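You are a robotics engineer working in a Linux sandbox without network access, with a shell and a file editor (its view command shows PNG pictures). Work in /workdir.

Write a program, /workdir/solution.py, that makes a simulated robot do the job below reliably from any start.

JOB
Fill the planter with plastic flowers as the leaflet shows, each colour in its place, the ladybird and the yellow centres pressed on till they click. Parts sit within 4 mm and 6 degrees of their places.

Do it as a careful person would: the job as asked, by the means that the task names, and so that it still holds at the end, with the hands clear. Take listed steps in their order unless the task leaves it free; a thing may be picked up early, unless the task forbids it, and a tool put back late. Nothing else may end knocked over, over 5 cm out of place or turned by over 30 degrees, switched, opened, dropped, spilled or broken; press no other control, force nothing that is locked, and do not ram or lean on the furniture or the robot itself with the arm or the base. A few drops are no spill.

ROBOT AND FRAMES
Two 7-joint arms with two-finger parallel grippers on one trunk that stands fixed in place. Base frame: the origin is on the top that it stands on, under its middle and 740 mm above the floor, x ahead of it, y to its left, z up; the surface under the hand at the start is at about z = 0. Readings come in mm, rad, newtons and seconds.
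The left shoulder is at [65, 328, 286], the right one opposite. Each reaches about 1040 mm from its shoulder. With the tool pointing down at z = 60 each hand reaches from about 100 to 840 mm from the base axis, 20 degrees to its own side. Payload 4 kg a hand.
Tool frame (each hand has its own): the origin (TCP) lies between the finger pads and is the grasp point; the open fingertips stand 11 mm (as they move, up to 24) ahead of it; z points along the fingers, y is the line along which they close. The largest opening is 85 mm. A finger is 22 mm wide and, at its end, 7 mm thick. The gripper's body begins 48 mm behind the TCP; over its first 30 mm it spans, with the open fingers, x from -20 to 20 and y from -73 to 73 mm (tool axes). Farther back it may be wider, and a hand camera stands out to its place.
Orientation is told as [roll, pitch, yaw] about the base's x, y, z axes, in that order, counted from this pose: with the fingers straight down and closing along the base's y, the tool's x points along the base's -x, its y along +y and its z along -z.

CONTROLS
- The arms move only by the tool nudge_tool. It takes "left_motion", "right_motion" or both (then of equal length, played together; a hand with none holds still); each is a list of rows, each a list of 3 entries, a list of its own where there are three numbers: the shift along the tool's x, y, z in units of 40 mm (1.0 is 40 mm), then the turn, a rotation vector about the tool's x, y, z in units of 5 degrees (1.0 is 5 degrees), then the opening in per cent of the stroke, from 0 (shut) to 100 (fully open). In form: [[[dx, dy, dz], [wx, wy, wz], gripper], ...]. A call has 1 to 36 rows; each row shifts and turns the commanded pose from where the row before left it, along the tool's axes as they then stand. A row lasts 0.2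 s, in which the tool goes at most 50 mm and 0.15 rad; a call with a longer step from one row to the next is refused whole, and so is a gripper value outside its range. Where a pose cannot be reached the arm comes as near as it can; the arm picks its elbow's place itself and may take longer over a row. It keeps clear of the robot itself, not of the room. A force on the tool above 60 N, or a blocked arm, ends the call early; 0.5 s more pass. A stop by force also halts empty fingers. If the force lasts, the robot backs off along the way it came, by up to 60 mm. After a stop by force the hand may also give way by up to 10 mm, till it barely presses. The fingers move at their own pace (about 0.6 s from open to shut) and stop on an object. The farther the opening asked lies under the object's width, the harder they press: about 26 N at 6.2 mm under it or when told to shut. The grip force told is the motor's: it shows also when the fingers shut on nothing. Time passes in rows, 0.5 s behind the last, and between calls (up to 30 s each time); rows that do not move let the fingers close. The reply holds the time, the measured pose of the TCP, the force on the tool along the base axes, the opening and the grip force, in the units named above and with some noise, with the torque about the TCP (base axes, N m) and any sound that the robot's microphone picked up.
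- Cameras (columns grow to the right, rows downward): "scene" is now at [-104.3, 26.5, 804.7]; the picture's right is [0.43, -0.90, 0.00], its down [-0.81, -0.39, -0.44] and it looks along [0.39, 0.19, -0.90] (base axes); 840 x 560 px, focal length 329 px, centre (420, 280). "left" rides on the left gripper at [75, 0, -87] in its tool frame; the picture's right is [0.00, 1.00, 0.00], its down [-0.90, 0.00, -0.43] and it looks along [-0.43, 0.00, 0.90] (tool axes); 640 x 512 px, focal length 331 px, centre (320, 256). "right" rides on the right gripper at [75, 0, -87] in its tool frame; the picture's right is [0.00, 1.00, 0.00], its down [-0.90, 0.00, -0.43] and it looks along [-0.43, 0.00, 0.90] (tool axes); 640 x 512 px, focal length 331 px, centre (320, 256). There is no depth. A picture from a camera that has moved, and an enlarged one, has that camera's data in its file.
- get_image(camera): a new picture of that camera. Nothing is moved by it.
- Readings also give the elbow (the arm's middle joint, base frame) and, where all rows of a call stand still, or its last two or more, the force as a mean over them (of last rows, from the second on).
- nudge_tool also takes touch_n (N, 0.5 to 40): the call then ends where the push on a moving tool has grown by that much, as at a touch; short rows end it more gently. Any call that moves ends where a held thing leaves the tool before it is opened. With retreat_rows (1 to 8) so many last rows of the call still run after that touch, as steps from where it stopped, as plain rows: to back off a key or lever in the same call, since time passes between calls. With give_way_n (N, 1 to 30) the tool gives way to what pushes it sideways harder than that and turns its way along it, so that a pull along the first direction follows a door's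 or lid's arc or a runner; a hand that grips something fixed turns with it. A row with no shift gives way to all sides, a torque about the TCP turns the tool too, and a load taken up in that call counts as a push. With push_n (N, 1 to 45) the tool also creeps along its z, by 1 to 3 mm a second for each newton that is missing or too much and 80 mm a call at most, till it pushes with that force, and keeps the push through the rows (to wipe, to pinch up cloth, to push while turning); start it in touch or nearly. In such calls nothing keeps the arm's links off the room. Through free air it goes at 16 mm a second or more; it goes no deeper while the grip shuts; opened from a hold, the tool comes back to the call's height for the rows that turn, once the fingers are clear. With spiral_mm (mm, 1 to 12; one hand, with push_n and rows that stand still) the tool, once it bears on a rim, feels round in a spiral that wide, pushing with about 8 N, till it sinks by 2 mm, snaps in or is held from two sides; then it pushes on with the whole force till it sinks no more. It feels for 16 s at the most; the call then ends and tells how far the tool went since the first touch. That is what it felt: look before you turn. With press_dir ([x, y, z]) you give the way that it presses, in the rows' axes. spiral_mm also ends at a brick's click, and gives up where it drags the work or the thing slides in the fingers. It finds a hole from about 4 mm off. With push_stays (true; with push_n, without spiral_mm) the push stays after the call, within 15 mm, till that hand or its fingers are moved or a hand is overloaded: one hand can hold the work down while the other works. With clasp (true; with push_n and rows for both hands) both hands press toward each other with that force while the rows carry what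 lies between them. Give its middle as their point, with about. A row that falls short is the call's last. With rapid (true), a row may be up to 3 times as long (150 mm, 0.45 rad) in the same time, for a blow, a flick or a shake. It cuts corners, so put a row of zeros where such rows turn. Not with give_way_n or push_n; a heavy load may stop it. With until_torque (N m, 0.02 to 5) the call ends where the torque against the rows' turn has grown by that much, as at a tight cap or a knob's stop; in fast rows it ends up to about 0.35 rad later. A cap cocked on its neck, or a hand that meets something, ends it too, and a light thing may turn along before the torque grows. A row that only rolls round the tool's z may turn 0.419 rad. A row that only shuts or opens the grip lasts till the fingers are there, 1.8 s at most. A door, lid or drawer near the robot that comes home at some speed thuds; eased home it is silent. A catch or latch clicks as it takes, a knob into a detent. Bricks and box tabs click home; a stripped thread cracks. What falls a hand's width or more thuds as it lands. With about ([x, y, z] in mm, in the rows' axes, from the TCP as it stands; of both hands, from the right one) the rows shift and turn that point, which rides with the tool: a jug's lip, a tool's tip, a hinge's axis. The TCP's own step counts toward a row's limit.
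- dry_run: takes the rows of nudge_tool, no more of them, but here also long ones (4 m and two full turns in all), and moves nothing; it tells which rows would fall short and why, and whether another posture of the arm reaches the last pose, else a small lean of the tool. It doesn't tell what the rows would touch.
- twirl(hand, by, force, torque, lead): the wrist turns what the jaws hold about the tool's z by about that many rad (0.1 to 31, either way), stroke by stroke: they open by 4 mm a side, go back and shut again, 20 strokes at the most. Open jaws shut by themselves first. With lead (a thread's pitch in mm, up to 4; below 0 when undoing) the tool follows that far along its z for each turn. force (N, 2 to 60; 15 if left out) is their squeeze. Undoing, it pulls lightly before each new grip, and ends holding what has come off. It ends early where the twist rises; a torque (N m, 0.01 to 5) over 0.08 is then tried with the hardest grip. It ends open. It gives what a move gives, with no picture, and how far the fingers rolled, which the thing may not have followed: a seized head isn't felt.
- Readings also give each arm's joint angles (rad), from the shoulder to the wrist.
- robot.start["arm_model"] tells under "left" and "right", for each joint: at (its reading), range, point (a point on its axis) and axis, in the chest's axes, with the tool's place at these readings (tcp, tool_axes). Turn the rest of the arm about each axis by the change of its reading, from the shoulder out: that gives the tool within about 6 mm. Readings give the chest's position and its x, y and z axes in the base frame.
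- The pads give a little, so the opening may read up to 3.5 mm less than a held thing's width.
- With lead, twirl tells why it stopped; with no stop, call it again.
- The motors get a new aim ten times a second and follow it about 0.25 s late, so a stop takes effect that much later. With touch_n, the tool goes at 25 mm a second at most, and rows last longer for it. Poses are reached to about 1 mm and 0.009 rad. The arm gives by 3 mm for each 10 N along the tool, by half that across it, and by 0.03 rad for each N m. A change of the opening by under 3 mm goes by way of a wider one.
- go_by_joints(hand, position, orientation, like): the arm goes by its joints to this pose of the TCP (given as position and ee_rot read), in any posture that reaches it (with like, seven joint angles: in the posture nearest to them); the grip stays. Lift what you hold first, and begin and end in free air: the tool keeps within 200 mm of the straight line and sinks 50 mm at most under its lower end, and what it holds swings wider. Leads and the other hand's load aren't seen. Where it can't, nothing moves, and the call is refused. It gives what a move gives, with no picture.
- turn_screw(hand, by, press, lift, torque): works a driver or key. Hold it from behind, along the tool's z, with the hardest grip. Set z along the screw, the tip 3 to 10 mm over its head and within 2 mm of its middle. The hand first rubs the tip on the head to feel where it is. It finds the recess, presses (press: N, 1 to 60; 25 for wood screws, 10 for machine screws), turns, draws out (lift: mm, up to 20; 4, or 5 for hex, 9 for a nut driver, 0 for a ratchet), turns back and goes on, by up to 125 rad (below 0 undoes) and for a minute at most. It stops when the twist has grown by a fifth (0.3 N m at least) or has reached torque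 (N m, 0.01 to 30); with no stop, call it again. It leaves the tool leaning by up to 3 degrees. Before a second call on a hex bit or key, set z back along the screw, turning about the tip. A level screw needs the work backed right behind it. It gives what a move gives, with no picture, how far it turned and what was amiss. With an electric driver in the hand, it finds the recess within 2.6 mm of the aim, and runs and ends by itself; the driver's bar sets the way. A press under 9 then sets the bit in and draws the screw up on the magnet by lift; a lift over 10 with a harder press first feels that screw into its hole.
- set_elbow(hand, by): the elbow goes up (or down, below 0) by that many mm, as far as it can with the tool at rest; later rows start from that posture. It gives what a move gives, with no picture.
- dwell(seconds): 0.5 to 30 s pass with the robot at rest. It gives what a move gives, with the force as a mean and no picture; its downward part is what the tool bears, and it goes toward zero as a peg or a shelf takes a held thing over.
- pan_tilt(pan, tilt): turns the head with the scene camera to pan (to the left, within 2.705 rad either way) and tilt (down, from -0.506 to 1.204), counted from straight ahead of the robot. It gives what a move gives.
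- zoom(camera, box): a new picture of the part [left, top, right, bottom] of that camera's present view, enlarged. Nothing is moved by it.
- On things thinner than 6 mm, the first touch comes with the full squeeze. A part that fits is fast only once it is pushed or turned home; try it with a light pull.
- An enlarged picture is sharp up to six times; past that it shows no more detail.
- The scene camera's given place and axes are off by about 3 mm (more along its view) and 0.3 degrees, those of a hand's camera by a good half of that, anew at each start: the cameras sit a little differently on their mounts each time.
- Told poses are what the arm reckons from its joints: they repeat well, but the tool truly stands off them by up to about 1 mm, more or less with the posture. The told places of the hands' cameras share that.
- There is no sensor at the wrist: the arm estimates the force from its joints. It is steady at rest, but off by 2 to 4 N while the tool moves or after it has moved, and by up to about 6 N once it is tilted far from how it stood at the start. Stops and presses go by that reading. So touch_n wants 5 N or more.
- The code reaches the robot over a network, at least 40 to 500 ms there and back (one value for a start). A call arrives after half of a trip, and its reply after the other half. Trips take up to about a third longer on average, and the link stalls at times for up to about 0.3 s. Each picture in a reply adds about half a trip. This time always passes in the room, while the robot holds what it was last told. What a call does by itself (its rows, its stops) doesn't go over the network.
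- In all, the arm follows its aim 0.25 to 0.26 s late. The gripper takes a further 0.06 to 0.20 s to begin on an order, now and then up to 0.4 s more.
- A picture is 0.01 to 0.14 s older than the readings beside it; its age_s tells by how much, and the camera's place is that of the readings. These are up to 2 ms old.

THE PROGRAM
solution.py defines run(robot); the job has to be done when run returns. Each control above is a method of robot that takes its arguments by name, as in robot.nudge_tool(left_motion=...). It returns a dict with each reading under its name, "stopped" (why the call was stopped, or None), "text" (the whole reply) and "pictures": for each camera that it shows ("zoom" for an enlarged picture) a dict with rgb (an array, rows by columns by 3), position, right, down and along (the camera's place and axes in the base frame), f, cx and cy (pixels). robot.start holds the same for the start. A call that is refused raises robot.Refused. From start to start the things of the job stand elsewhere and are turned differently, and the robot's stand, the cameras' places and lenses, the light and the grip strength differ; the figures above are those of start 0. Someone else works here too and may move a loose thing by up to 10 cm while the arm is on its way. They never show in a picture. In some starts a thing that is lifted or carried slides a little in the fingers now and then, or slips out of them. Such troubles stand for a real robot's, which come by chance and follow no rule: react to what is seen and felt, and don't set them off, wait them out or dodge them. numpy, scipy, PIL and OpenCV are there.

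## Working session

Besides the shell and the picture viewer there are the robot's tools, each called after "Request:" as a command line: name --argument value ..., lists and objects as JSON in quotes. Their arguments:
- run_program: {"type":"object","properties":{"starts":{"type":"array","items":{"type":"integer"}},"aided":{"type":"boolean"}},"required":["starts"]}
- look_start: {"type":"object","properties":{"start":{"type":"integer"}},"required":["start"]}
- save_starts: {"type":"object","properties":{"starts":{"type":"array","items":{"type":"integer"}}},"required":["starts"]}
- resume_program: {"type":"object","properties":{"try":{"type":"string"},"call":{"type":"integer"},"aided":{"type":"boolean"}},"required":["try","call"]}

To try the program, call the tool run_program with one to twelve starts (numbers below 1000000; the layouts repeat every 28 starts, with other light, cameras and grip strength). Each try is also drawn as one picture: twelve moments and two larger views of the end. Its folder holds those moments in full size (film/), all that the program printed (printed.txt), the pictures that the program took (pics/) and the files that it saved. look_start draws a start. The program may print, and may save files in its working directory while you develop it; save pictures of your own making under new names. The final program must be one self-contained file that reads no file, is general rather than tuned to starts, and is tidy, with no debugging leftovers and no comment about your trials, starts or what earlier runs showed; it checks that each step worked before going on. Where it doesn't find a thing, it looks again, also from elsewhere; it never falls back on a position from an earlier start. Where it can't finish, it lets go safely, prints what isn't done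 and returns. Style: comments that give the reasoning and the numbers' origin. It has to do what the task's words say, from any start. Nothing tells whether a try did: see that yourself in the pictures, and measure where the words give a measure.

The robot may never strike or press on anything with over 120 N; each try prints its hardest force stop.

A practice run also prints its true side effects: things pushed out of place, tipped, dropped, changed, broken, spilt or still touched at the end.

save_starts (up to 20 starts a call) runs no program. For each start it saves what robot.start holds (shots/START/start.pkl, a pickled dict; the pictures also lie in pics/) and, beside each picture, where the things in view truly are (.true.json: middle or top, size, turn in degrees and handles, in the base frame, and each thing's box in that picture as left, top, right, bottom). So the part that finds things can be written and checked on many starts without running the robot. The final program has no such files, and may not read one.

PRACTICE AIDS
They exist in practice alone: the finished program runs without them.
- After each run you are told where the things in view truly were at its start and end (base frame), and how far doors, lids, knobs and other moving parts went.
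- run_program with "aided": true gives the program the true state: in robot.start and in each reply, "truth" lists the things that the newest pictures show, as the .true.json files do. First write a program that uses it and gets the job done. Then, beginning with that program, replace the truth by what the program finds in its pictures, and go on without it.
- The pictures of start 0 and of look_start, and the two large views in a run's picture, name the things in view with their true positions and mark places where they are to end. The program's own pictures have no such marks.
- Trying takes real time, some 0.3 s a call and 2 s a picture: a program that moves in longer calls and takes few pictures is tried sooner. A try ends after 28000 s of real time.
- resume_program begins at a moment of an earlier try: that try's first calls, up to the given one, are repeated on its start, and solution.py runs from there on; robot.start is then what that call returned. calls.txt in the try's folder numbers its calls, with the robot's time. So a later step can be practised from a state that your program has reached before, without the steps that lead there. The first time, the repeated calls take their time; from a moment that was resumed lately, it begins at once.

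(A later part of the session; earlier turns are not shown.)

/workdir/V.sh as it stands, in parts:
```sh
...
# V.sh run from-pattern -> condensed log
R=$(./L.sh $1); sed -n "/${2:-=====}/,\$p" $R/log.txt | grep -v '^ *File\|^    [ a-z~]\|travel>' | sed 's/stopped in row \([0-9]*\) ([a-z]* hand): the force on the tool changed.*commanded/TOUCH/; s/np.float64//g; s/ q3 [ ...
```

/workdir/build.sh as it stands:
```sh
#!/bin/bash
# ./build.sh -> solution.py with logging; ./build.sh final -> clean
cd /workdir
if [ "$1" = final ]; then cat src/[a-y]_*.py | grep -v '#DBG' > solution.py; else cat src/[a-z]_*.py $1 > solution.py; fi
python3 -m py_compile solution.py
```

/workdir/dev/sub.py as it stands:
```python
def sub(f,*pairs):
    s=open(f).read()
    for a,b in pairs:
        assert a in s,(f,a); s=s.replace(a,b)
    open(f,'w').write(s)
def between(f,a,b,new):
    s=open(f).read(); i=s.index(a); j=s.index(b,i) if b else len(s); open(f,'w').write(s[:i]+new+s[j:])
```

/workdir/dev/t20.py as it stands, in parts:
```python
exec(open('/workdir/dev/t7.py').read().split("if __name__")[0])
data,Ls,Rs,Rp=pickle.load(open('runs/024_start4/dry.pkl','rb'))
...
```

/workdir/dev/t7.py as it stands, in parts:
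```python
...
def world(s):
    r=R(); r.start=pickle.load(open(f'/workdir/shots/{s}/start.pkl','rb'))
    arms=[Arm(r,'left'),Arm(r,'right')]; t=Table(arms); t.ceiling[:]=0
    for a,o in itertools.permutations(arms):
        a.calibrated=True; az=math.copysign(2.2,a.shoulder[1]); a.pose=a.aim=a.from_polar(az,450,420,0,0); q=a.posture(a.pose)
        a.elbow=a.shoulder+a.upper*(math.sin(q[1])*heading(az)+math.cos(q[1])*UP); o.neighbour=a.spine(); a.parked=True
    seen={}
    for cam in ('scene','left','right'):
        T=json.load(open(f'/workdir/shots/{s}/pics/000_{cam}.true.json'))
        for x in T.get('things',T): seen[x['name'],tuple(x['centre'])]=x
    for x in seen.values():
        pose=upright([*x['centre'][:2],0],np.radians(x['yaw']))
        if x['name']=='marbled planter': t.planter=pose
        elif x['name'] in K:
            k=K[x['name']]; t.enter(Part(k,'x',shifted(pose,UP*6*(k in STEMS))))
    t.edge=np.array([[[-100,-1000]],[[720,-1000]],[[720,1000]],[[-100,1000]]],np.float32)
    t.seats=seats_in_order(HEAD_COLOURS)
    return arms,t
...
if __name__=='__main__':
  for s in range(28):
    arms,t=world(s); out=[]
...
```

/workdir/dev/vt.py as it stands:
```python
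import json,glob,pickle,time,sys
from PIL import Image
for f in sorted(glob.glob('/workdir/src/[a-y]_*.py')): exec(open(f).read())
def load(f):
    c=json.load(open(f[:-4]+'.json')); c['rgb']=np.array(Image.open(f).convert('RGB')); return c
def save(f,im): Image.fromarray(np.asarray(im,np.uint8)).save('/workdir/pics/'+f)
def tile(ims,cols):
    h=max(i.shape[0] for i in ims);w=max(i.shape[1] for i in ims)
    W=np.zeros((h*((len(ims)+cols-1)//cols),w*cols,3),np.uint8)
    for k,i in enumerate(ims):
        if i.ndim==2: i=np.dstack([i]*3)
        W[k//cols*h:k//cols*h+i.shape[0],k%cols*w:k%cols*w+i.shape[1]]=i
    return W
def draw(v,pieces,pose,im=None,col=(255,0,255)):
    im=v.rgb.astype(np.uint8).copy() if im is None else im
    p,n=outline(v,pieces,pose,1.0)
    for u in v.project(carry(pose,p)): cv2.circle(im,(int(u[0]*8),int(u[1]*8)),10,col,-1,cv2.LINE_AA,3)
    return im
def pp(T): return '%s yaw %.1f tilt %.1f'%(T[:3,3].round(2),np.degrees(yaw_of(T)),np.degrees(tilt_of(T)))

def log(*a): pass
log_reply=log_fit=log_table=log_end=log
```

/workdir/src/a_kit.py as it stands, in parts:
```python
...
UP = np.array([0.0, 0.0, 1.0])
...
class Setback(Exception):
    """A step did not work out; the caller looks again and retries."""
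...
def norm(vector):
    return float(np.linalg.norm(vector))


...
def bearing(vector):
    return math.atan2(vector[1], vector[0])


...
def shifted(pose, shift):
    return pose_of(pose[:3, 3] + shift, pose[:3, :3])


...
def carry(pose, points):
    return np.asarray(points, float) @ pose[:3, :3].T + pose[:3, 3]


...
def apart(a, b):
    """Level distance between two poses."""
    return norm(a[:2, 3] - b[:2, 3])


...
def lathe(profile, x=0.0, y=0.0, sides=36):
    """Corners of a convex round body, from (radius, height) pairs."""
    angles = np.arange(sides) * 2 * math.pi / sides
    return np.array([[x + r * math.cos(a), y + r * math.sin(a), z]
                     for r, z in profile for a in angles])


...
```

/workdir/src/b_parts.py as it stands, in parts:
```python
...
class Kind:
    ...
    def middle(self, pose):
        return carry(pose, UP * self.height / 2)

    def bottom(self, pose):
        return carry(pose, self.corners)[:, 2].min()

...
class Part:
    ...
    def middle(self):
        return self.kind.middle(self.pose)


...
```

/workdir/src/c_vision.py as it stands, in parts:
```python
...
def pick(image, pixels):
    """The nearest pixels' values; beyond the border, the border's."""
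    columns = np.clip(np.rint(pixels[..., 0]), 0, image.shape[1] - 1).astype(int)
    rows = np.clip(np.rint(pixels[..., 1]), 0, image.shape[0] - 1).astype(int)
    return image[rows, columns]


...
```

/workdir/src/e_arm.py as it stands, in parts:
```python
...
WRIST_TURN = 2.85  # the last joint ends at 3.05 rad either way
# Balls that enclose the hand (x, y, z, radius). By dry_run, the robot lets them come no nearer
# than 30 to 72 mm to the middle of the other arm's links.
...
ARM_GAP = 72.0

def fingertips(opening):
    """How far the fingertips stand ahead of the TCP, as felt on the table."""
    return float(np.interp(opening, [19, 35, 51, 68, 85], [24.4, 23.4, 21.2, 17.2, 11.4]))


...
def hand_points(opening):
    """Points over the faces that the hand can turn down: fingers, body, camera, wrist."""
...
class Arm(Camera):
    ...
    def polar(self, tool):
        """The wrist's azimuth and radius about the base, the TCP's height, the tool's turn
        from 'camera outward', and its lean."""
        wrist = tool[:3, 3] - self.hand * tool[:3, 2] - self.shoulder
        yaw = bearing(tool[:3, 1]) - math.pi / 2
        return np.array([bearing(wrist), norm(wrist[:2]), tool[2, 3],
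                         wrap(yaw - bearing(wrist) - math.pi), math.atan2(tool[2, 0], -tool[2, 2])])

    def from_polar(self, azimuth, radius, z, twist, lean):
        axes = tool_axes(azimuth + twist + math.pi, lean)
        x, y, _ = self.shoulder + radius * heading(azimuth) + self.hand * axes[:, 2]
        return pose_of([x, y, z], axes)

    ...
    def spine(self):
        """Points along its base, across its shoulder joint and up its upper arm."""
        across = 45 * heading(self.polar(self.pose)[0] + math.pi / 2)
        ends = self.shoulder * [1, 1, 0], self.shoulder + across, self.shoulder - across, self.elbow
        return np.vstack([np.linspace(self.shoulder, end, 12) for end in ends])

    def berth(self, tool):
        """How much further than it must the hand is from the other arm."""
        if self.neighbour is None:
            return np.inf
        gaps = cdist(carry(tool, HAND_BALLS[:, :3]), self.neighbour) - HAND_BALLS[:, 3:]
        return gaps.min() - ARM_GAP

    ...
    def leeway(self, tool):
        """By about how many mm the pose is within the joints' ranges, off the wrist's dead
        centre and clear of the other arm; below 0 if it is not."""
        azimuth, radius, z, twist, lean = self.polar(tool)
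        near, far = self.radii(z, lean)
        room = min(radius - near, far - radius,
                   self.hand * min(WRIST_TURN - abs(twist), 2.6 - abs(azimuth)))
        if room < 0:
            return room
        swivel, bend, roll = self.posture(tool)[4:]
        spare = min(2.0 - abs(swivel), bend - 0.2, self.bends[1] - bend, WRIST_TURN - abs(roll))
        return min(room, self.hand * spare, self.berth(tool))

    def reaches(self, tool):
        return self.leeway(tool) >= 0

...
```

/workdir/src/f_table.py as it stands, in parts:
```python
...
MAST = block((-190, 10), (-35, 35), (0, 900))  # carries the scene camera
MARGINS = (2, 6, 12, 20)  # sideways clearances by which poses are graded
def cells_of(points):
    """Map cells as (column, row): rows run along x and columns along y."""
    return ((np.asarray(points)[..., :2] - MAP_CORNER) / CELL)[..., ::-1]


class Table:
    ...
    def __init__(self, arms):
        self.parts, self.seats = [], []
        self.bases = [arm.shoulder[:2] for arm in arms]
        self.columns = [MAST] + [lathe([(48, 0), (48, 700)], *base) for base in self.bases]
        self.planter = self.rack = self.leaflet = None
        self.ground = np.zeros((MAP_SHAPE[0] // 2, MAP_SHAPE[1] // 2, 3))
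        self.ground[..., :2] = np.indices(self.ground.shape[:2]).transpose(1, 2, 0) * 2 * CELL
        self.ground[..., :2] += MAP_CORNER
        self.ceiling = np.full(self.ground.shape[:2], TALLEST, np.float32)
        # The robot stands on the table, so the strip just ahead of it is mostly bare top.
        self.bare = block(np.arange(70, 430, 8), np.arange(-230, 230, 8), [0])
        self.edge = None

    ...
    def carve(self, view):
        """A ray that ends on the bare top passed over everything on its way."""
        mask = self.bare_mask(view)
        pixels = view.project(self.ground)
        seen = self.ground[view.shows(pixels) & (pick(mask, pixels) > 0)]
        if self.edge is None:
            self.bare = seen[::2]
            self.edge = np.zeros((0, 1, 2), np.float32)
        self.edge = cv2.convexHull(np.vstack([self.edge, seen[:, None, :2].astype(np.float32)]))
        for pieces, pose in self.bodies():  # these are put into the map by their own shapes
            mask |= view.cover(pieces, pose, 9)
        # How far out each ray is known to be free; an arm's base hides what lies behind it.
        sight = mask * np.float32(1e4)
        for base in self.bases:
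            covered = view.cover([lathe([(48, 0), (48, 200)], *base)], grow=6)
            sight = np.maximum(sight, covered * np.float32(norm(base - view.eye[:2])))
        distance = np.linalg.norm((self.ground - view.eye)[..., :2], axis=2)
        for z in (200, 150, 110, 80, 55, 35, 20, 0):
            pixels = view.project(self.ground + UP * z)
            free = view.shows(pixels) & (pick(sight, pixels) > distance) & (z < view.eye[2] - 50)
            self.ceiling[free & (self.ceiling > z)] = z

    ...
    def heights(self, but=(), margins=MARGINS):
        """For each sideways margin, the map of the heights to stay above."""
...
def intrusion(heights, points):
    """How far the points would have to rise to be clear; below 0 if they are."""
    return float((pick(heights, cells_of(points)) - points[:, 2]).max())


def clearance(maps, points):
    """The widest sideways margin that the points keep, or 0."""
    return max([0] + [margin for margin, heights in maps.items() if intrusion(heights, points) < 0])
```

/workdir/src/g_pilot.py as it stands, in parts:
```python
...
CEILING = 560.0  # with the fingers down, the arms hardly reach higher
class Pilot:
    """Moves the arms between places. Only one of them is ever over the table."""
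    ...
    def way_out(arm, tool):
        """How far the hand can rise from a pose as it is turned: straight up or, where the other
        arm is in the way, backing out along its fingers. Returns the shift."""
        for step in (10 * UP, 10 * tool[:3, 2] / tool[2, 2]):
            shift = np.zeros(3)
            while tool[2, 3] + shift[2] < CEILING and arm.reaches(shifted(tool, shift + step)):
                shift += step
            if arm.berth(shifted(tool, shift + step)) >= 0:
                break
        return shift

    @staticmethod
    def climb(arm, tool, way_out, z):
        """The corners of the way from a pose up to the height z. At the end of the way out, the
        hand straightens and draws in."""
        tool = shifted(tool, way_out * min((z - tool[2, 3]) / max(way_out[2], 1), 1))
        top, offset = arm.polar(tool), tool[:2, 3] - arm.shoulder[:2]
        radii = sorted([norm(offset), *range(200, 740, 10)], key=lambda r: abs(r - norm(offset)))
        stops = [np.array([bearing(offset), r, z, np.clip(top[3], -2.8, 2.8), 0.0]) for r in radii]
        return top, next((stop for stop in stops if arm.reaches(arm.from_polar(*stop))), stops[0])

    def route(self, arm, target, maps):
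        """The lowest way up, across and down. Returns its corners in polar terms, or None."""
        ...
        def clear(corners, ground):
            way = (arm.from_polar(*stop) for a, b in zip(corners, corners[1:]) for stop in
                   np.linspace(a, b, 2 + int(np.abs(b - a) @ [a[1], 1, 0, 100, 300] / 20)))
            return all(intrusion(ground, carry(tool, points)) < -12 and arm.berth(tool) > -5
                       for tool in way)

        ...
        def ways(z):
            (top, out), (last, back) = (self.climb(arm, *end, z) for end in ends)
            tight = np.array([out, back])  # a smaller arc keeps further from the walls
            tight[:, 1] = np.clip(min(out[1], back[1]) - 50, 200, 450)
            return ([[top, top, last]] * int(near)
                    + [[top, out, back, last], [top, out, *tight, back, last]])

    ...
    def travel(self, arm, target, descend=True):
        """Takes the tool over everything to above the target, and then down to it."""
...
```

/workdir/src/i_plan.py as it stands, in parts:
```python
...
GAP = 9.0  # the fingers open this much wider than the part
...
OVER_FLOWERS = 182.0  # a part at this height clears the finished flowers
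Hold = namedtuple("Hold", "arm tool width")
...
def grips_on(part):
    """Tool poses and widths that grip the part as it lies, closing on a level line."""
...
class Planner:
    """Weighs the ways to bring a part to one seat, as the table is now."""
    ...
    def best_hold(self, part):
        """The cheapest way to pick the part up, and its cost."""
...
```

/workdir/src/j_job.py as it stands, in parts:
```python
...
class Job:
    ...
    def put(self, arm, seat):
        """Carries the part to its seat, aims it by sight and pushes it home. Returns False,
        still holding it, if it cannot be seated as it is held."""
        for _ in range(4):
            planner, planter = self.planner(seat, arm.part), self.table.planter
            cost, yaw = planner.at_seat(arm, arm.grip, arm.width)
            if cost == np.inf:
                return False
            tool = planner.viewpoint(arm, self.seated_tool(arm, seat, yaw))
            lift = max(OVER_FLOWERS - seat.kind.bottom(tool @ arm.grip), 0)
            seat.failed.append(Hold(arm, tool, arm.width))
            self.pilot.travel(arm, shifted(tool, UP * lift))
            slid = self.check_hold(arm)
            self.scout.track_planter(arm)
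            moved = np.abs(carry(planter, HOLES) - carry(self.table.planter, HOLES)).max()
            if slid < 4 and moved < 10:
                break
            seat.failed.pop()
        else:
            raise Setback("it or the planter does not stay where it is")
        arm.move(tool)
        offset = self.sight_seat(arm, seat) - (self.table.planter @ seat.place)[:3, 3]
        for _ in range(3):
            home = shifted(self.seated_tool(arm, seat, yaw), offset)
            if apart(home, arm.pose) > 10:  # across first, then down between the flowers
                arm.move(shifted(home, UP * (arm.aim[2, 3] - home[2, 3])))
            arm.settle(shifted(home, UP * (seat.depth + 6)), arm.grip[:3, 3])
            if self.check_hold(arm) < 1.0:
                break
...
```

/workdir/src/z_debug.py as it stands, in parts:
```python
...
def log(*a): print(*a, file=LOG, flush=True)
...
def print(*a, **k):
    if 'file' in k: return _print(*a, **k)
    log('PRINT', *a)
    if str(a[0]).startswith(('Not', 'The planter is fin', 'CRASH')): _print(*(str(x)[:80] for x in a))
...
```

```bash
cd /workdir && cat > /tmp/e3.py <<'EOF'
exec(open('/workdir/dev/sub.py').read())
between('src/e_arm.py','# Balls that enclose','\n\ndef fingertips','''# The robot keeps its arms apart. Within about 12 mm, dry_run stops where these balls on the hand
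# (x, y, z, radius) would touch the other arm's links.
HAND_BALLS = np.array([[0, 0, 10, 31], [0, 50, -55, 32], [0, -50, -55, 32], [0, 0, -100, 59],
                       [75, 0, -123, 36], [50, 0, -160, 36], [50, 0, -200, 36]]
                      + [[0, 0, z, 47] for z in range(-140, -330, -30)], float)
LINK_RADIUS = 48.0
''')
sub('src/e_arm.py',
('across = 45 *','across = 30 *'),('gaps.min() - ARM_GAP','gaps.min() - LINK_RADIUS'),
('self.hand * spare, self.berth(tool))','self.hand * spare, self.berth(tool) / 2)'),
('np.linspace(self.shoulder, end, 12)','np.linspace(self.shoulder, end, 16)'))
sub('src/f_table.py',
('''[MAST] + [lathe([(48, 0), (48, 700)], *base) for base in self.bases]''','''[MAST] + [lathe([(LINK_RADIUS, 700)], *base) for base in self.bases]'''),
('''lathe([(48, 0), (48, 200)], *base)''','''lathe([(LINK_RADIUS, 0), (LINK_RADIUS, 200)], *base)'''))
sub('src/g_pilot.py',
('''        return top, next((stop for stop in stops if arm.reaches(arm.from_polar(*stop))), stops[0])
''','''        roomy = (stop for stop in stops if arm.leeway(arm.from_polar(*stop)) > 14)
        return top, next(roomy, stops[0])
'''),
('''np.clip(top[3], -2.8, 2.8)''','''np.clip(top[3], -2.7, 2.7)'''),
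('''        for step in (10 * UP, 10 * tool[:3, 2] / tool[2, 2]):
            shift = np.zeros(3)
            while tool[2, 3] + shift[2] < CEILING and arm.reaches(shifted(tool, shift + step)):
                shift += step
            if arm.berth(shifted(tool, shift + step)) >= 0:
                break
        return shift
''','''        berth = min(arm.berth(shifted(tool, UP * rise)) for rise in range(0, 400, 20))
        step, shift = 10 * (UP if berth > 20 else tool[:3, 2] / tool[2, 2]), np.zeros(3)
        while tool[2, 3] + shift[2] < CEILING and arm.reaches(shifted(tool, shift + step)):
            shift += step
        return shift
'''),
('''arm is in the way, backing''','''arm is near, backing'''))
sub('dev/t7.py',('for s in range(28):','for s in map(int,sys.argv[1:]) if sys.argv[1:] else range(28):'))
EOF
python3 /tmp/e3.py && ./build.sh && time python3 dev/t7.py 1 4 10 13 14 17 22 25 27
```

```text
1 collar [188. 388.] d141 7r15 NOROUTE | seats 0 0 0 0 0 0 5 5 5 2 1 2 1 0 0 0 0 0 0
4 collar [134. 248.] d111 NONE; centre [ 148. -255.] d116 2l5; centre [  44. -248.] d83 10l20 NOROUTE | seats 0 0 0 0 0 0 5 5 5 2 1 2 1 0 0 0 0 0 0
10  | seats 0 0 0 2 0 0 23 5 5 4 1 2 1 4 3 0 0 0 0
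13 head [189. 370.] d135 2r0 NOROUTE; collar [ 80. 164.] d167 7r15 NOROUTE | seats 0 0 0 0 0 0 5 5 5 2 1 1 1 0 0 0 0 0 0
14 collar [165. 329.] d105 11l34 | seats 0 0 0 0 0 0 5 5 5 1 1 1 1 0 0 0 0 0 0
17 centre [174. 342.] d115 10l34 | seats 0 0 2 0 0 3 5 8 11 1 1 3 2 0 0 0 0 2 1
22 collar [136. 184.] d165 7r15 NOROUTE; centre [164.  -6.] d340 1l0 | seats 0 0 0 0 0 0 5 5 5 2 1 1 1 0 0 0 0 0 0
25 head [156. 209.] d154 2r5 NOROUTE; centre [  76. -230.] d101 5l15 | seats 0 0 0 0 0 0 5 5 5 1 1 2 1 0 0 0 0 0 0
27 head [167. 257.] d129 1r0 NOROUTE; collar [183. 336.] d123 7r15 NOROUTE; centre [113.  16.] d318 2r0 NOROUTE; centre [152. -63.] d283 1l0 | seats 0 0 0 0 0 0 5 5 5 2 1 2 1 0 0 0 0 0 0
real	0m58.352s
user	0m40.242s
sys	0m1.088s
```

```bash
cd /workdir && cat > dev/t21.py <<'EOF'
exec(open('/workdir/dev/t7.py').read().split("if __name__")[0])
for s,xy in [(1,(188,388)),(4,(44,-248)),(13,(189,370)),(13,(80,164)),(22,(136,184)),(25,(156,209)),(27,(113,16))]:
    arms,t=world(s); p=min(t.parts,key=lambda p:norm(p.middle()[:2]-xy))
    seat=[q for q in t.seats if q.kind is p.kind][0]
    h,c=Planner(arms,t,seat,p).best_hold(p); arm=h.arm; arm.width=h.width+GAP; P=Pilot(arms,t); g=t.heights()[2]
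    tg=shifted(h.tool,UP*30); wo=P.way_out(arm,tg); print(s,xy,arm.name,'polar',arm.polar(tg).round(2),'way out',wo.round())
    (top,out),(last,back)=P.climb(arm,arm.pose,P.way_out(arm,arm.pose),420),P.climb(arm,tg,wo,420)
    print('   out',out.round(2),'back',back.round(2),'last',last.round(2))
    tight=np.array([out,back]); tight[:,1]=np.clip(min(out[1],back[1])-50,200,450)
    for cs in ([top,out,back,last],[top,out,*tight,back,last]):
        bad=[]
        for k,(a,b) in enumerate(zip(cs,cs[1:])):
            for u in np.linspace(0,1,41):
                tool=arm.from_polar(*(a+(b-a)*u)); pts=carry(tool,hand_points(round(arm.width))); d=pick(g,cells_of(pts))-pts[:,2]
                if d.max()>-12 or arm.berth(tool)<-5: bad.append((k,round(u,2),pts[d.argmax()].round().tolist(),round(arm.berth(tool))))
        print('   ',bad[:1],bad[-1:])
EOF
python3 dev/t21.py | sed 's/np.float64//g'
```

```text
1 (188, 388) right polar [1.2700e+00 7.0773e+02 5.8340e+01 1.4000e+00 2.6000e-01] way out [ 26. -13. 110.]
   out [ -2.2 450.  420.    0.    0. ] back [  1.34 540.   420.     1.44   0.  ] last [1.2300e+00 7.0336e+02 1.6834e+02 1.4400e+00 2.6000e-01]
    [(0, (0.0), [-226.0, -804.0, 550.0], 954)] [(1, (0.35), [395.0, -807.0, 550.0], 980)]
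    [(0, (0.0), [-226.0, -804.0, 550.0], 954)] [(2, (0.28), [220.0, -805.0, 550.0], 942)]
4 (44, -248) left polar [-1.7300e+00  4.9437e+02  5.8690e+01 -2.3700e+00 -3.5000e-01] way out [-104.  149.  500.]
   out [  2.2 450.  420.    0.    0. ] back [ -1.77 476.31 420.    -2.15   0.  ] last [-1.9600e+00  4.1041e+02  4.2000e+02 -2.1500e+00 -3.5000e-01]
    [(1, (1.0), [-73.0, -31.0, 550.0], 146)] [(2, (1.0), [-101.0, -37.0, 453.0], 144)]
    [(2, (0.92), [9.0, -35.0, 492.0], 182)] [(4, (1.0), [-101.0, -37.0, 453.0], 144)]
13 (189, 370) right polar [ 1.3900e+00  7.1134e+02  5.3730e+01 -1.5000e-01  0.0000e+00] way out [ 0.  0. 70.]
   out [ -2.2 450.  420.    0.    0. ] back [ 1.39e+00  5.40e+02  4.20e+02 -1.50e-01  0.00e+00] last [ 1.3900e+00  7.1134e+02  1.2373e+02 -1.5000e-01  0.0000e+00]
    [(0, (0.0), [-226.0, -804.0, 550.0], 954)] [(2, (0.82), [155.0, 339.0, 156.0], -5)]
    [(0, (0.0), [-226.0, -804.0, 550.0], 954)] [(4, (0.82), [155.0, 339.0, 156.0], -5)]
13 (80, 164) right polar [ 1.6800e+00  5.4212e+02  5.8340e+01  9.5000e-01 -2.6000e-01] way out [  0.   0. 340.]
   out [ -2.2 450.  420.    0.    0. ] back [  1.55 499.92 420.     0.95   0.  ] last [ 1.6800e+00  5.4212e+02  3.9834e+02  9.5000e-01 -2.6000e-01]
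    [(0, (0.0), [-226.0, -804.0, 550.0], 954)] [(1, (0.32), [360.0, -810.0, 550.0], 976)]
    [(0, (0.0), [-226.0, -804.0, 550.0], 954)] [(3, (0.08), [11.0, 36.0, 468.0], 183)]
22 (136, 184) right polar [ 1.3100e+00  5.8918e+02  5.8340e+01 -6.7000e-01 -2.6000e-01] way out [  0.   0. 290.]
   out [ -2.2 450.  420.    0.    0. ] back [  1.41 528.62 420.    -0.67   0.  ] last [ 1.3100e+00  5.8918e+02  3.4834e+02 -6.7000e-01 -2.6000e-01]
    [(0, (0.0), [-226.0, -805.0, 550.0], 954)] [(1, (0.35), [365.0, -804.0, 492.0], 990)]
    [(0, (0.0), [-226.0, -805.0, 550.0], 954)] [(2, (0.28), [223.0, -804.0, 492.0], 949)]
25 (156, 209) right polar [ 1.3600e+00  5.6502e+02  5.4610e+01 -9.2000e-01 -9.0000e-02] way out [  0.   0. 340.]
   out [ -2.2 450.  420.    0.    0. ] back [  1.4  540.   420.    -0.92   0.  ] last [ 1.3600e+00  5.6502e+02  3.9461e+02 -9.2000e-01 -9.0000e-02]
    [(0, (0.0), [-226.0, -805.0, 550.0], 954)] [(1, (0.38), [371.0, -806.0, 550.0], 982)]
    [(0, (0.0), [-226.0, -805.0, 550.0], 954)] [(2, (0.28), [232.0, -804.0, 492.0], 949)]
27 (113, 16) right polar [ 1.4200e+00  3.5013e+02  5.6400e+01 -1.1000e-01  0.0000e+00] way out [  0.   0. 450.]
   out [ -2.2 450.  420.    0.    0. ] back [ 1.4200e+00  3.5013e+02  4.2000e+02 -1.1000e-01  0.0000e+00] last [ 1.4200e+00  3.5013e+02  4.2000e+02 -1.1000e-01  0.0000e+00]
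    [(0, (0.0), [-226.0, -805.0, 550.0], 954)] [(1, (0.3), [267.0, -803.0, 492.0], 960)]
    [(0, (0.0), [-226.0, -805.0, 550.0], 954)] [(1, (0.0), [-226.0, -805.0, 550.0], 954)]
```

```bash
cd /workdir && cat > /tmp/e4.py <<'EOF'
exec(open('/workdir/dev/sub.py').read())
sub('src/e_arm.py',
('''        """How much further than it must the hand is from the other arm."""''','''        """How much further than it must the hand is from the other arm, at best."""'''),
('gaps.min() - LINK_RADIUS','gaps.min() - LINK_RADIUS + 8'),
('self.berth(tool) / 2)','self.berth(tool) / 2.5)'))
sub('src/g_pilot.py',
('np.clip(min(out[1], back[1]) - 50, 200, 450)','min(out[1], back[1], 450)'),
('arm.berth(tool) > -5','arm.berth(tool) > -2'))
between('src/g_pilot.py','        berth = min(arm.berth','        return shift','''        def hemmed(pose):
            return min(arm.berth(shifted(pose, UP * rise)) for rise in range(0, 400, 20)) < 25

        backing, shift = hemmed(tool), np.zeros(3)
        step = 10 * (tool[:3, 2] / tool[2, 2] if backing else UP)
        while tool[2, 3] + shift[2] < CEILING and arm.reaches(shifted(tool, shift + step)):
            shift += step
            if backing and shift[2] > 80 and not hemmed(shifted(tool, shift)):
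                break
''')
sub('src/j_job.py',
('''            lift = max(OVER_FLOWERS - seat.kind.bottom(tool @ arm.grip), 0)
            seat.failed.append(Hold(arm, tool, arm.width))
            self.pilot.travel(arm, shifted(tool, UP * lift))
''','''            above = shifted(tool, UP * max(OVER_FLOWERS - seat.kind.bottom(tool @ arm.grip), 0))
            seat.failed.append(Hold(arm, tool, arm.width))
            if not self.pilot.route(arm, above, self.table.heights()):
                continue
            self.pilot.travel(arm, above)
'''),
('''            raise Setback("it or the planter does not stay where it is")
''','''            return False
'''))
sub('dev/t7.py',('[[720,1000]],[[-100,1000]]','[[720,700]],[[-100,700]]'))
EOF
python3 /tmp/e4.py && ./build.sh && (python3 dev/t7.py 1 2 4 5 6 7 8 9 10 12 > /tmp/a.txt & python3 dev/t7.py 13 14 15 16 17 20 21 22 24 25 26 27 > /tmp/b.txt; wait; cat /tmp/a.txt /tmp/b.txt)
```

```text
1 collar [188. 388.] d141 7r15 | seats 0 0 0 0 0 0 5 5 5 2 1 2 1 0 0 0 0 0 0
2 head [141.  21.] d319 1l0; head [175. 265.] d132 1r0; collar [227. 357.] d170 8l15 | seats 0 0 0 0 0 0 5 5 5 1 1 1 1 0 0 0 0 0 0
4 collar [134. 248.] d111 24r26 NOROUTE; centre [ 148. -255.] d116 2l5; centre [  44. -248.] d83 9l20 | seats 0 0 0 0 0 0 5 5 5 2 1 2 1 0 0 0 0 0 0
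5 collar [219. 352.] d161 7r15 | seats 0 0 0 0 0 0 5 5 5 2 1 2 1 0 0 0 0 0 0
6 head [174. 422.] d147 5r10 NOROUTE | seats 0 0 0 0 0 0 5 5 5 2 1 1 1 0 0 0 0 0 0
7 head [222. 288.] d167 1r0; head [197. 384.] d147 2r5 NOROUTE | seats 0 0 0 0 0 0 5 5 5 2 1 1 1 0 0 0 0 0 0
8 head [194. 337.] d134 1r0; head [144. 200.] d155 1r0 | seats 0 0 0 0 0 0 5 5 5 1 1 2 1 0 0 0 0 0 0
9 centre [ 141. -236.] d124 2l0 | seats 0 0 0 0 0 0 5 5 5 2 1 2 1 0 0 0 0 0 0
10  | seats 0 0 0 2 0 0 20 5 5 3 1 2 1 4 3 0 0 0 0
12 head [171. 338.] d111 4r10 | seats 0 0 0 0 0 0 5 5 5 1 1 1 1 0 0 0 0 0 0
13 head [189. 370.] d135 1r0; collar [ 80. 164.] d167 7r15 | seats 0 0 0 0 0 0 5 5 5 2 1 1 1 0 0 0 0 0 0
14 collar [165. 329.] d105 11l34 | seats 0 0 0 0 0 0 5 5 5 1 1 1 1 0 0 0 0 0 0
15 head [176. 290.] d123 2r0 | seats 0 0 0 0 0 0 5 5 5 2 1 1 1 0 0 0 0 0 0
16 head [159. 224.] d145 1r0 | seats 0 0 0 0 0 0 5 5 5 1 1 1 1 0 0 0 0 0 0
17 centre [174. 342.] d115 10l34 | seats 0 0 2 0 0 3 5 8 11 1 1 3 2 0 0 0 0 2 1
20 collar [224. 342.] d165 8l20; head [146. -86.] d259 1l0 | seats 0 0 0 0 0 0 5 5 5 2 1 1 1 0 0 0 0 0 0
21 centre [141.   1.] d339 1r0 | seats 0 0 0 0 0 0 5 5 5 2 1 2 1 0 0 0 0 0 0
22 collar [136. 184.] d165 7r15; centre [164.  -6.] d340 1l0 | seats 0 0 0 0 0 0 5 5 5 2 1 1 1 0 0 0 0 0 0
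24 head [144. 231.] d130 1r0 | seats 0 0 0 0 0 0 5 5 5 1 1 2 1 0 0 0 0 0 0
25 head [156. 209.] d154 2r5; centre [  76. -230.] d101 5l15 | seats 0 0 0 0 0 0 5 5 5 1 1 2 1 0 0 0 0 0 0
26 head [153. 249.] d124 2r0 | seats 0 0 0 0 0 0 5 5 5 2 1 1 1 0 0 0 0 0 0
27 head [167. 257.] d129 1r0; collar [183. 336.] d123 7r15; centre [113.  16.] d318 2r0; centre [152. -63.] d283 1l0 | seats 0 0 0 0 0 0 5 5 5 2 1 2 1 0 0 0 0 0 0
```

```bash
cd /workdir && grep -n -A14 'sight leaf collar \[13[0-9]' runs/022_start4/log.txt | cut -c1-170 | head -36; cat > dev/t22.py <<'EOF'
exec(open('/workdir/dev/t7.py').read().split("if __name__")[0])
np.set_printoptions(suppress=True)
arms,t=world(4); p=min(t.parts,key=lambda p:norm(p.middle()[:2]-(134,248)))
pl=Planner(arms,t,t.seats[6],p)
for tool,w in grips_on(p):
    for a in arms:
        if a.leeway(tool)>-12: print(a.name,np.degrees(a.polar(tool)[3:]).round(),'leeway %.0f berth %.0f %.0f'%(a.leeway(tool),a.berth(tool),a.berth(shifted(tool,UP*70))),clearance(pl.maps,carry(tool,hand_points(29))))
EOF
python3 dev/t22.py
```

```text
358:#93 sight leaf collar [135.08 247.57   0.11] yaw 55.2 tilt 0.0 share 0.96
359-choose right [145. -26.] cost 20.9
360-  . r 439.4 attempt>grasp>set_opening>rest [239.4, 304.4, 157.2] [0.0, 0.003, 0.447] F [0.0, 0.3, 0.8] w 29.6 0.1 q3 -0.066  
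361-  . r 442.6 grasp>travel>move [239.8, 304.3, 274.7] [0.002, 0.005, 0.447] F [-0.6, 0.6, 1.2] w 29.6 0.1 q3 -0.075  
362-  . r 443.8 work_through>attempt>grasp>travel>swing [226.1, 256.7, 343.6] [0.002, 0.003, 0.447] F [-0.1, 1.5, 1.0] w 29.6 0.0 q3 -0.016  
363-  . r 445.0 work_through>attempt>grasp>travel>swing [213.0, 208.5, 411.9] [0.001, 0.0, 0.447] F [1.1, 0.7, 0.4] w 29.6 0.0 q3 -0.03  
364-  . r 446.5 work_through>attempt>grasp>travel>swing [129.0, 225.6, 412.1] [-0.002, 0.001, 0.829] F [1.1, 1.2, 0.2] w 29.6 0.1 q3 -0.04  
365-  . r 449.3 work_through>attempt>grasp>travel>swing [131.6, 243.2, 412.4] [-0.004, -0.451, 0.967] F [-0.1, 1.2, 1.6] w 29.6 0.0 q3 -0.023  
366-  . r 452.3 grasp>travel>move [132.2, 243.5, 57.9] [-0.002, -0.454, 0.965] F [-1.6, 1.9, 1.8] w 29.6 0.0 q3 0.194  
367:#94 sight leaf collar [134.9  247.73  -0.18] yaw 55.4 tilt 0.0 share 1.00
368-  . r 453.6 attempt>grasp>move [132.2, 243.8, 58.7] [-0.002, -0.454, 0.965] F [0.0, 1.6, 1.3] w 29.6 0.1 q3 0.192  
369-  . r 455.4 work_through>attempt>grasp [131.9, 243.4, 28.7] [-0.002, -0.454, 0.965] F [-0.1, 0.8, 0.5] w 29.6 0.0 q3 0.234  
370-  . r 456.6 attempt>grasp>set_opening>rest [131.9, 243.3, 28.7] [-0.002, -0.454, 0.965] F [0.0, 0.5, 1.2] w 20.0 24.3 q3 0.236  
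371-grip [ 7.85 -0.   28.3 ] 20.0
372-#95 hold leaf collar [135.69 247.09   0.37] yaw 55.4 tilt 0.3 share 1.00
373-  . r 458.2 work_through>attempt>move [131.9, 242.8, 59.5] [-0.002, -0.454, 0.965] F [-1.4, 0.6, -0.9] w 20.0 23.3 q3 0.185  
374-  . r 462.5 put>travel>move [131.8, 242.1, 421.7] [0.0, -0.452, 0.964] F [-0.2, 0.5, -0.9] w 20.0 24.1 q3 -0.04  
375-  . r 465.2 work_through>attempt>put>travel>swing [128.0, 215.9, 419.9] [0.0, -0.002, 0.829] F [-0.6, 1.1, 0.7] w 20.0 23.6 q3 -0.075  
376-  . r 473.9 work_through>attempt>put>travel>swing [277.4, -37.4, 420.9] [-0.002, 0.002, -2.408] F [0.3, 2.2, 0.0] w 20.0 23.8 q3 -0.003  
377-  . r 475.6 work_through>attempt>put>travel>swing [277.4, -37.4, 363.6] [0.0, -0.45, -2.487] F [-0.2, 1.3, 1.0] w 20.0 23.5 q3 0.019  
378-  . r 477.4 put>travel>move [276.3, -37.1, 210.7] [0.0, -0.452, -2.487] F [1.0, 1.2, 1.8] w 20.0 23.9 q3 0.002  
379-#96 hold leaf collar [272.79 -40.95 182.19] yaw -142.3 tilt 0.4 share 0.98
380-   in hand [ 0.13 -0.01  0.01] yaw -0.0 tilt 0.0 slid 0.1 share 0.98 20.0
381-#97 planter  [214.64 -39.13   0.  ] yaw -142.6 tilt 0.0 share 1.00
right [152.   0.] leeway -4 berth -9 -9 0
right [154.   5.] leeway -4 berth -11 -11 0
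right [151.  -5.] leeway -3 berth -6 -7 0
right [155.  10.] leeway -5 berth -12 -13 0
right [150. -10.] leeway -1 berth -3 -4 0
right [156.  15.] leeway -6 berth -14 -14 0
right [147. -15.] leeway 2 berth 6 5 0
right [157.  20.] leeway -6 berth -14 -14 0
right [146. -20.] leeway 2 berth 6 5 0
right [158.  26.] leeway -6 berth -14 -14 0
right [144. -26.] leeway 3 berth 7 7 2
right [141. -34.] leeway 5 berth 13 14 0
left [-25. -40.] leeway 1 berth 299 303 0
right [-28.   0.] leeway -4 berth -9 -9 0
right [-29.   5.] leeway -3 berth -6 -7 0
right [-26.  -5.] leeway -4 berth -11 -11 0
right [-30.  10.] leeway -1 berth -3 -4 0
right [-25. -10.] leeway -5 berth -12 -13 0
right [-33.  15.] leeway 2 berth 6 5 0
right [-24. -15.] leeway -6 berth -14 -14 0
right [-34.  20.] leeway 2 berth 6 5 0
right [-23. -20.] leeway -6 berth -14 -14 0
right [-36.  26.] leeway 3 berth 7 7 2
right [-22. -26.] leeway -6 berth -14 -14 0
right [-39.  34.] leeway 5 berth 13 14 0
```

```bash
cd /workdir && cat > /tmp/e5.py <<'EOF'
exec(open('/workdir/dev/sub.py').read())
between('src/g_pilot.py','    @staticmethod\n    def way_out','    def travel','''    @staticmethod
    def climbs(arm, tool):
        """A function that lists, for a height z, the ways up to it from this pose. The hand rises
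        as far as the arm reaches, or backs out along its fingers; from there it straightens and
        draws in, if need be swerving away from the other arm. Each way is its two corners."""
        exits = []
        for way, most in [(UP, CEILING), (tool[:3, 2] / tool[2, 2], 150)]:
            blocked = (rise for rise in np.arange(10, most, 10)
                       if not arm.reaches(shifted(tool, way * rise)))
            exits.append((way, next(blocked, most) - 10))

        @functools.lru_cache(maxsize=None)
        def up_to(z):
            ways = []
            for swerve, (way, rise) in itertools.product((1, 0.85), exits):
                top = shifted(tool, way * min(rise, z - tool[2, 3]))
                offset, twist = top[:2, 3] - arm.shoulder[:2], np.clip(arm.polar(top)[3], -2.7, 2.7)
                stops = [np.array([swerve * bearing(offset), radius, z, twist, 0.0])
                         for radius in (norm(offset), *range(200, 740, 10))]
                stops.sort(key=lambda stop: abs(stop[1] - norm(offset)))
                roomy = (stop for stop in stops if arm.leeway(arm.from_polar(*stop)) > 10)
                ways.append([arm.polar(top), next(roomy, stops[0])])
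            return ways

        return up_to

    def route(self, arm, target, maps):
        """The lowest way up, across and down. Returns its corners in polar terms, or None."""
        points = hand_points(round(arm.width))
        if arm.part:
            points = np.vstack([points, carry(arm.grip, arm.part.kind.corners[::5])])

        def clear(corners):
            way = (arm.from_polar(*stop) for a, b in zip(corners, corners[1:]) for stop in
                   np.linspace(a, b, 2 + int(np.abs(b - a) @ [a[1], 1, 0, 100, 300] / 20)))
            return all(intrusion(maps[margin], carry(tool, points)) < -12 and arm.berth(tool) > -2
                       for tool in way)

        ups, downs = self.climbs(arm, arm.pose), self.climbs(arm, target)
        near = np.abs(arm.polar(target) - arm.polar(arm.pose)) @ [1, 0.003, 0, 1, 1] < 0.4
        # A way that begins or ends in a tight place is as tight. And whatever the map says of
        # the place where the hand is, it can rise from there.
        for margin, stuck in [(margin, False) for margin in MARGINS[::-1]] + [(MARGINS[0], True)]:
            for z in np.arange(max(arm.pose[2, 3] + 90 * stuck, target[2, 3]), CEILING, 15):
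                direct = [ups(z)[0][0], downs(z)[0][0]]
                if near and clear(direct):
                    return direct
                up = ups(z)[0] if stuck else next(filter(clear, ups(z)), None)
                down = up and next(filter(clear, downs(z)), None)
                if down:
                    arc = np.array([up[1], up[1], down[1], down[1]])
                    for radius in (np.inf, 450):  # a smaller arc keeps further from the walls
                        arc[1:3, 1] = np.minimum(arc[1:3, 1], radius)
                        if clear(arc):
                            return [up[0], *arc, down[0]]
        return None

''')
EOF
python3 /tmp/e5.py && ./build.sh && time python3 dev/t7.py 4 6 7 1
```

```text
4 collar [134. 248.] d111 24r26; centre [ 148. -255.] d116 2l5; centre [  44. -248.] d83 9l20 | seats 0 0 0 0 0 0 5 5 5 2 1 2 1 0 0 0 0 0 0
6 head [174. 422.] d147 5r10 | seats 0 0 0 0 0 0 5 5 5 2 1 1 1 0 0 0 0 0 0
7 head [222. 288.] d167 1r0; head [197. 384.] d147 2r5 | seats 0 0 0 0 0 0 5 5 5 2 1 1 1 0 0 0 0 0 0
1 collar [188. 388.] d141 7r15 | seats 0 0 0 0 0 0 5 5 5 2 1 2 1 0 0 0 0 0 0
real	0m19.151s
user	0m18.681s
sys	0m0.575s
```

Request:
run_program --starts '[32,38]' --aided true

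```text
start 32: the program ran to its end; ended at 1514 s after 811 calls; force stops 0; side effects: none; picture: runs/025_start32/film.png
truly, at the start (base frame, mm): marbled planter middle [213.0, -39.0, 24.0], turned -143.0 degrees; tall stem middle [485.0, -336.0, 78.0], turned -90.0 degrees; flower head middle [380.0, 395.0, 6.0], turned 87.0 degrees; leaf collar middle [274.0, 314.0, 7.0], turned -95.0 degrees; short stem middle [485.0, -428.0, 58.0], turned -90.0 degrees; flower head middle [447.0, -67.0, 6.0], turned 74.0 degrees; tall stem middle [485.0, -382.0, 78.0], turned -90.0 degrees; flower head middle [496.0, 361.0, 6.0], turned -95.0 degrees; leaf collar middle [134.0, 248.0, 7.0], turned 55.0 degrees; short stem middle [485.0, -290.0, 58.0], turned -90.0 degrees; flower head middle [219.0, 209.0, 6.0], turned 114.0 degrees; tall stem middle [485.0, -474.0, 78.0], turned -90.0 degrees; flower head middle [436.0, 195.0, 6.0], turned 53.0 degrees; leaf collar middle [501.0, 278.0, 7.0], turned 64.0 degrees; flower centre middle [148.0, -255.0, 7.0], turned 176.0 degrees; flower centre middle [44.0, -248.0, 7.0], turned -70.0 degrees
truly, at the end (base frame, mm): marbled planter middle [214.0, -37.0, 24.0], turned -143.0 degrees; tall stem middle [315.0, 28.0, 84.0], turned -53.0 degrees; flower head middle [316.0, 30.0, 143.0], turned 72.0 degrees; leaf collar middle [220.0, -45.0, 77.0], turned -142.0 degrees; short stem middle [172.0, -82.0, 64.0], turned -53.0 degrees; flower head middle [268.0, -6.0, 103.0], turned 74.0 degrees; tall stem middle [220.0, -45.0, 84.0], turned -23.0 degrees; flower head middle [219.0, -47.0, 143.0], turned -143.0 degrees; leaf collar middle [315.0, 28.0, 77.0], turned -143.0 degrees; short stem middle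 [268.0, -9.0, 64.0], turned 112.0 degrees; flower head middle [173.0, -79.0, 103.0], turned 72.0 degrees; tall stem middle [124.0, -119.0, 84.0], turned -38.0 degrees; flower head middle [123.0, -118.0, 143.0], turned 145.0 degrees; leaf collar middle [125.0, -118.0, 77.0], turned -142.0 degrees; flower centre middle [315.0, 28.0, 156.0], turned 123.0 degrees; flower centre middle [44.0, -248.0, 7.0], turned -70.0 degrees
Not done: yellow centre of flower 5

start 38: the program ran to its end; ended at 1106 s after 646 calls; force stops 0; side effects: none; picture: runs/025_start38/film.png
truly, at the start (base frame, mm): marbled planter middle [176.0, 193.0, 24.0], turned -4.0 degrees; tall stem middle [456.0, -45.0, 78.0], turned -91.0 degrees; flower head middle [380.0, 468.0, 6.0], turned 147.0 degrees; leaf collar middle [448.0, 525.0, 7.0], turned 80.0 degrees; short stem middle [455.0, -137.0, 58.0], turned -91.0 degrees; flower head middle [395.0, 118.0, 6.0], turned 42.0 degrees; tall stem middle [455.0, -91.0, 78.0], turned -91.0 degrees; flower head middle [469.0, 449.0, 6.0], turned 166.0 degrees; leaf collar middle [626.0, 418.0, 7.0], turned 44.0 degrees; short stem middle [457.0, 1.0, 58.0], turned -91.0 degrees; tall stem middle [454.0, -183.0, 78.0], turned -91.0 degrees; flower head middle [491.0, 288.0, 6.0], turned -109.0 degrees; leaf collar middle [288.0, 297.0, 7.0], turned -158.0 degrees; flower centre middle [300.0, 56.0, 7.0], turned 101.0 degrees; flower centre middle [177.0, -166.0, 7.0], turned -15.0 degrees; flower centre middle [352.0, 53.0, 7.0], turned 158.0 degrees
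truly, at the end (base frame, mm): marbled planter middle [177.0, 192.0, 24.0], turned -3.0 degrees; tall stem middle [58.0, 209.0, 84.0], turned 115.0 degrees; flower head middle [380.0, 468.0, 6.0], turned 147.0 degrees; leaf collar middle [448.0, 525.0, 7.0], turned 80.0 degrees; short stem middle [238.0, 199.0, 64.0], turned -94.0 degrees; flower head middle [395.0, 118.0, 6.0], turned 42.0 degrees; tall stem middle [178.0, 202.0, 84.0], turned -139.0 degrees; flower head middle [469.0, 449.0, 6.0], turned 166.0 degrees; leaf collar middle [626.0, 418.0, 7.0], turned 44.0 degrees; short stem middle [118.0, 206.0, 64.0], turned 101.0 degrees; tall stem middle [298.0, 195.0, 84.0], turned -94.0 degrees; flower head middle [491.0, 288.0, 6.0], turned -109.0 degrees; leaf collar middle [194.0, 309.0, 7.0], turned -150.0 degrees; flower centre middle [300.0, 56.0, 7.0], turned 101.0 degrees; flower centre middle [177.0, -166.0, 7.0], turned -15.0 degrees; flower centre middle [352.0, 53.0, 7.0], turned 158.0 degrees
Not done: teal leaf collar of flower 1, teal leaf collar of flower 3, teal leaf collar of
```

```bash
cd /workdir && cat > S.sh <<'EOF'
#!/bin/bash
# S.sh [NNN] -> event summary of all tries of the newest (or given) run
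N=${1:-$(ls runs | tail -1 | cut -c1-3)}
for d in runs/${N}_*; do echo "== $d $(grep 'real time' $d/log.txt | cut -c1-14)"; grep 'PRINT\|DROPPED\|CORRECT\|SET DOWN\|DRAG' $d/log.txt | uniq -c | cut -c6-130 | sed 's/PRINT The //' | head -${2:-24}; done; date
EOF
chmod +x S.sh; ./S.sh
```

```text
== runs/025_start32 real time 1189
 1 yellow centre of flower 3: the left arm found no way (it found no way there; nothing moved).
14 yellow centre of flower 5: the left arm found no way (it found no way there; nothing moved).
 1 PRINT Not done: yellow centre of flower 5
== runs/025_start38 real time 881.
 4 PRINT Getting ready: the planter has been moved.
 1 SET DOWN [195.99  52.     0.02] yaw -108.9 tilt 0.1 [19. -0.]
 1 SET DOWN [228. 308.   0.] yaw 60.0 tilt 0.0 [-15.   0.]
 1 SET DOWN [211.98 308.01   0.03] yaw 59.9 tilt 0.2 [-17.   0.]
 1 SET DOWN [195.98 308.04   0.06] yaw 30.0 tilt 0.3 [-48.   0.]
 3 SET DOWN [195.98 308.04   0.06] yaw 30.0 tilt 0.3 [-48.  -0.]
 1 SET DOWN [195.97 308.05   0.08] yaw 30.0 tilt 0.5 [-48.  -0.]
 1 SET DOWN [195.97 308.06   0.1 ] yaw 30.0 tilt 0.6 [-48.  -0.]
 1 SET DOWN [195.96 308.07   0.12] yaw 30.0 tilt 0.7 [-48.  -0.]
 1 SET DOWN [195.95 308.08   0.14] yaw 30.0 tilt 0.8 [-48.  -0.]
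 1 SET DOWN [195.94 308.1    0.16] yaw 30.0 tilt 0.9 [-48.  -0.]
 1 SET DOWN [195.94 308.11   0.18] yaw 30.0 tilt 1.0 [-48.  -0.]
 1 SET DOWN [195.93 308.12   0.2 ] yaw 29.9 tilt 1.1 [-48.  -0.]
 1 SET DOWN [195.92 308.13   0.22] yaw 30.0 tilt 1.3 [-48.   0.]
 1 PRINT Not done: teal leaf collar of flower 1, teal leaf collar of flower 3, teal leaf collar of flower 5, white head of fl
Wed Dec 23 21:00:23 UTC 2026
```

```bash
cd /workdir && grep -B5 -m2 'found no way' runs/025_start32/log.txt | cut -c1-150; grep '^choose' runs/025_start32/log.txt | tail -14 | tr '\n' ';'; echo; echo =====; grep -B7 -m2 'Getting ready' runs/025_start38/log.txt | cut -c1-150; grep calibrated runs/025_start38/log.txt
```

```text
  . l 1022.3 hover>travel>move [99.3, -145.7, 159.0] [0.003, 0.0, 1.047] F [0.0, 0.5, 0.6] w 58.1 0.1 q3 -0.038  
#168 sight centre [  44.04 -247.96    0.09] yaw 0.0 tilt 0.0 share 1.00
choose left [-142.  -20.] cost 8.3
  . l 1025.0 attempt>grasp>set_opening>rest [99.3, -145.6, 159.4] [0.002, 0.0, 1.047] F [-0.6, 0.4, -0.7] w 26.7 0.1 q3 -0.038  
  . l 1031.7 attempt>grasp>travel>follow>swing [44.0, -189.9, 159.1] [0.002, 0.002, -0.934] F [0.9, 1.3, -1.2] w 26.7 0.1 q3 -0.079  
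PRINT The yellow centre of flower 3: the left arm found no way (it found no way there; nothing moved).
--
  . l 1138.8 hover>travel>move [-16.1, -143.6, 159.2] [-0.002, -0.004, 2.093] F [3.3, 0.1, -1.0] w 56.8 0.0 q3 -0.047  
#186 sight centre [  44.07 -247.75    0.14] yaw 0.0 tilt 0.0 share 1.00
choose left [-142.  -20.] cost 21.4
  . l 1141.3 attempt>grasp>set_opening>rest [-16.1, -143.5, 159.5] [-0.002, -0.004, 2.093] F [3.5, -0.3, -1.6] w 26.7 0.1 q3 -0.047  
  . l 1151.7 attempt>grasp>travel>follow>swing [43.8, -189.8, 159.5] [-0.002, 0.002, -0.928] F [-0.1, -1.9, -1.1] w 26.7 0.1 q3 -0.072  
PRINT The yellow centre of flower 5: the left arm found no way (it found no way there; nothing moved).
choose left [-142.  -20.] cost 21.4;choose left [-142.  -20.] cost 72.4;choose left [-142.  -20.] cost 269.4;choose left [-142.  -20.] cost 1044.4;choose left [-142.  -20.] cost 4125.5;choose left [-142.  -20.] cost 16424.4;choose left [-142.  -20.] cost 65589.4;choose left [-142.  -20.] cost 262212.4;choose left [-142.  -20.] cost 1048661.4;choose left [-142.  -20.] cost 4194408.4;choose left [-142.  -20.] cost 16777341.4;choose left [-142.  -20.] cost 67109012.4;choose left [-142.  -20.] cost 268435629.4;choose left [-142.  -20.] cost 1073742024.4;
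=====
#45 planter  [174.86 193.56   0.  ] yaw -3.5 tilt 0.0 share 0.54
#46 planter  [174.85 193.56   0.  ] yaw -3.5 tilt 0.0 share 0.56
  . r 145.2 travel>follow>move [178.4, 201.8, 420.3] [-0.004, 0.0, -2.162] F [0.2, 0.2, -1.9] w 85.1 0.0 q3 -0.012  
  . r 149.1 overviews>park>travel>follow>swing [566.1, -244.5, 420.6] [-0.003, -0.002, 3.063] F [0.9, 1.0, -1.1] w 85.1 0.0 q3 0.023  
  . r 153.1 overviews>park>travel>follow>swing [313.3, -739.8, 420.3] [-0.002, -0.003, 2.005] F [0.6, 1.1, -1.1] w 85.1 0.0 q3 0.002  
  . r 157.0 overviews>park>travel>follow>swing [-205.5, -694.1, 420.1] [-0.004, -0.003, 0.943] F [1.8, 0.0, -0.5] w 85.1 0.1 q3 0.061  
#47 planter  [173.8  183.22   0.  ] yaw -3.5 tilt 0.0 share 1.00
PRINT Getting ready: the planter has been moved.
--
#53 planter  [174.69 193.45   0.  ] yaw -3.5 tilt 0.0 share 0.54
#54 planter  [174.69 193.45   0.  ] yaw -3.5 tilt 0.0 share 0.54
  . r 202.3 travel>follow>move [173.5, 194.7, 420.3] [0.0, -0.002, -2.161] F [1.8, 0.3, -1.1] w 85.1 0.0 q3 -0.012  
  . r 206.3 overviews>park>travel>follow>swing [560.5, -243.5, 419.7] [0.0, 0.001, 3.065] F [0.2, 0.9, -0.6] w 85.1 0.1 q3 0.003  
  . r 210.2 overviews>park>travel>follow>swing [312.2, -736.7, 419.7] [-0.002, -0.002, 2.002] F [0.3, 0.0, -1.2] w 85.1 0.1 q3 -0.007  
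  . r 214.1 overviews>park>travel>follow>swing [-204.8, -693.8, 420.4] [-0.002, 0.004, 0.937] F [1.2, -0.1, -1.5] w 85.1 0.1 q3 0.07  
#55 planter  [173.16 183.31   0.  ] yaw -3.5 tilt 0.0 share 1.00
PRINT Getting ready: the planter has been moved.
calibrated left [0.3581, 1.0579, 0.6147, 0.0015, 0.0, -0.0001, 0.2091, -1.0865, 0.0013] 16 0.0465457124240029
```

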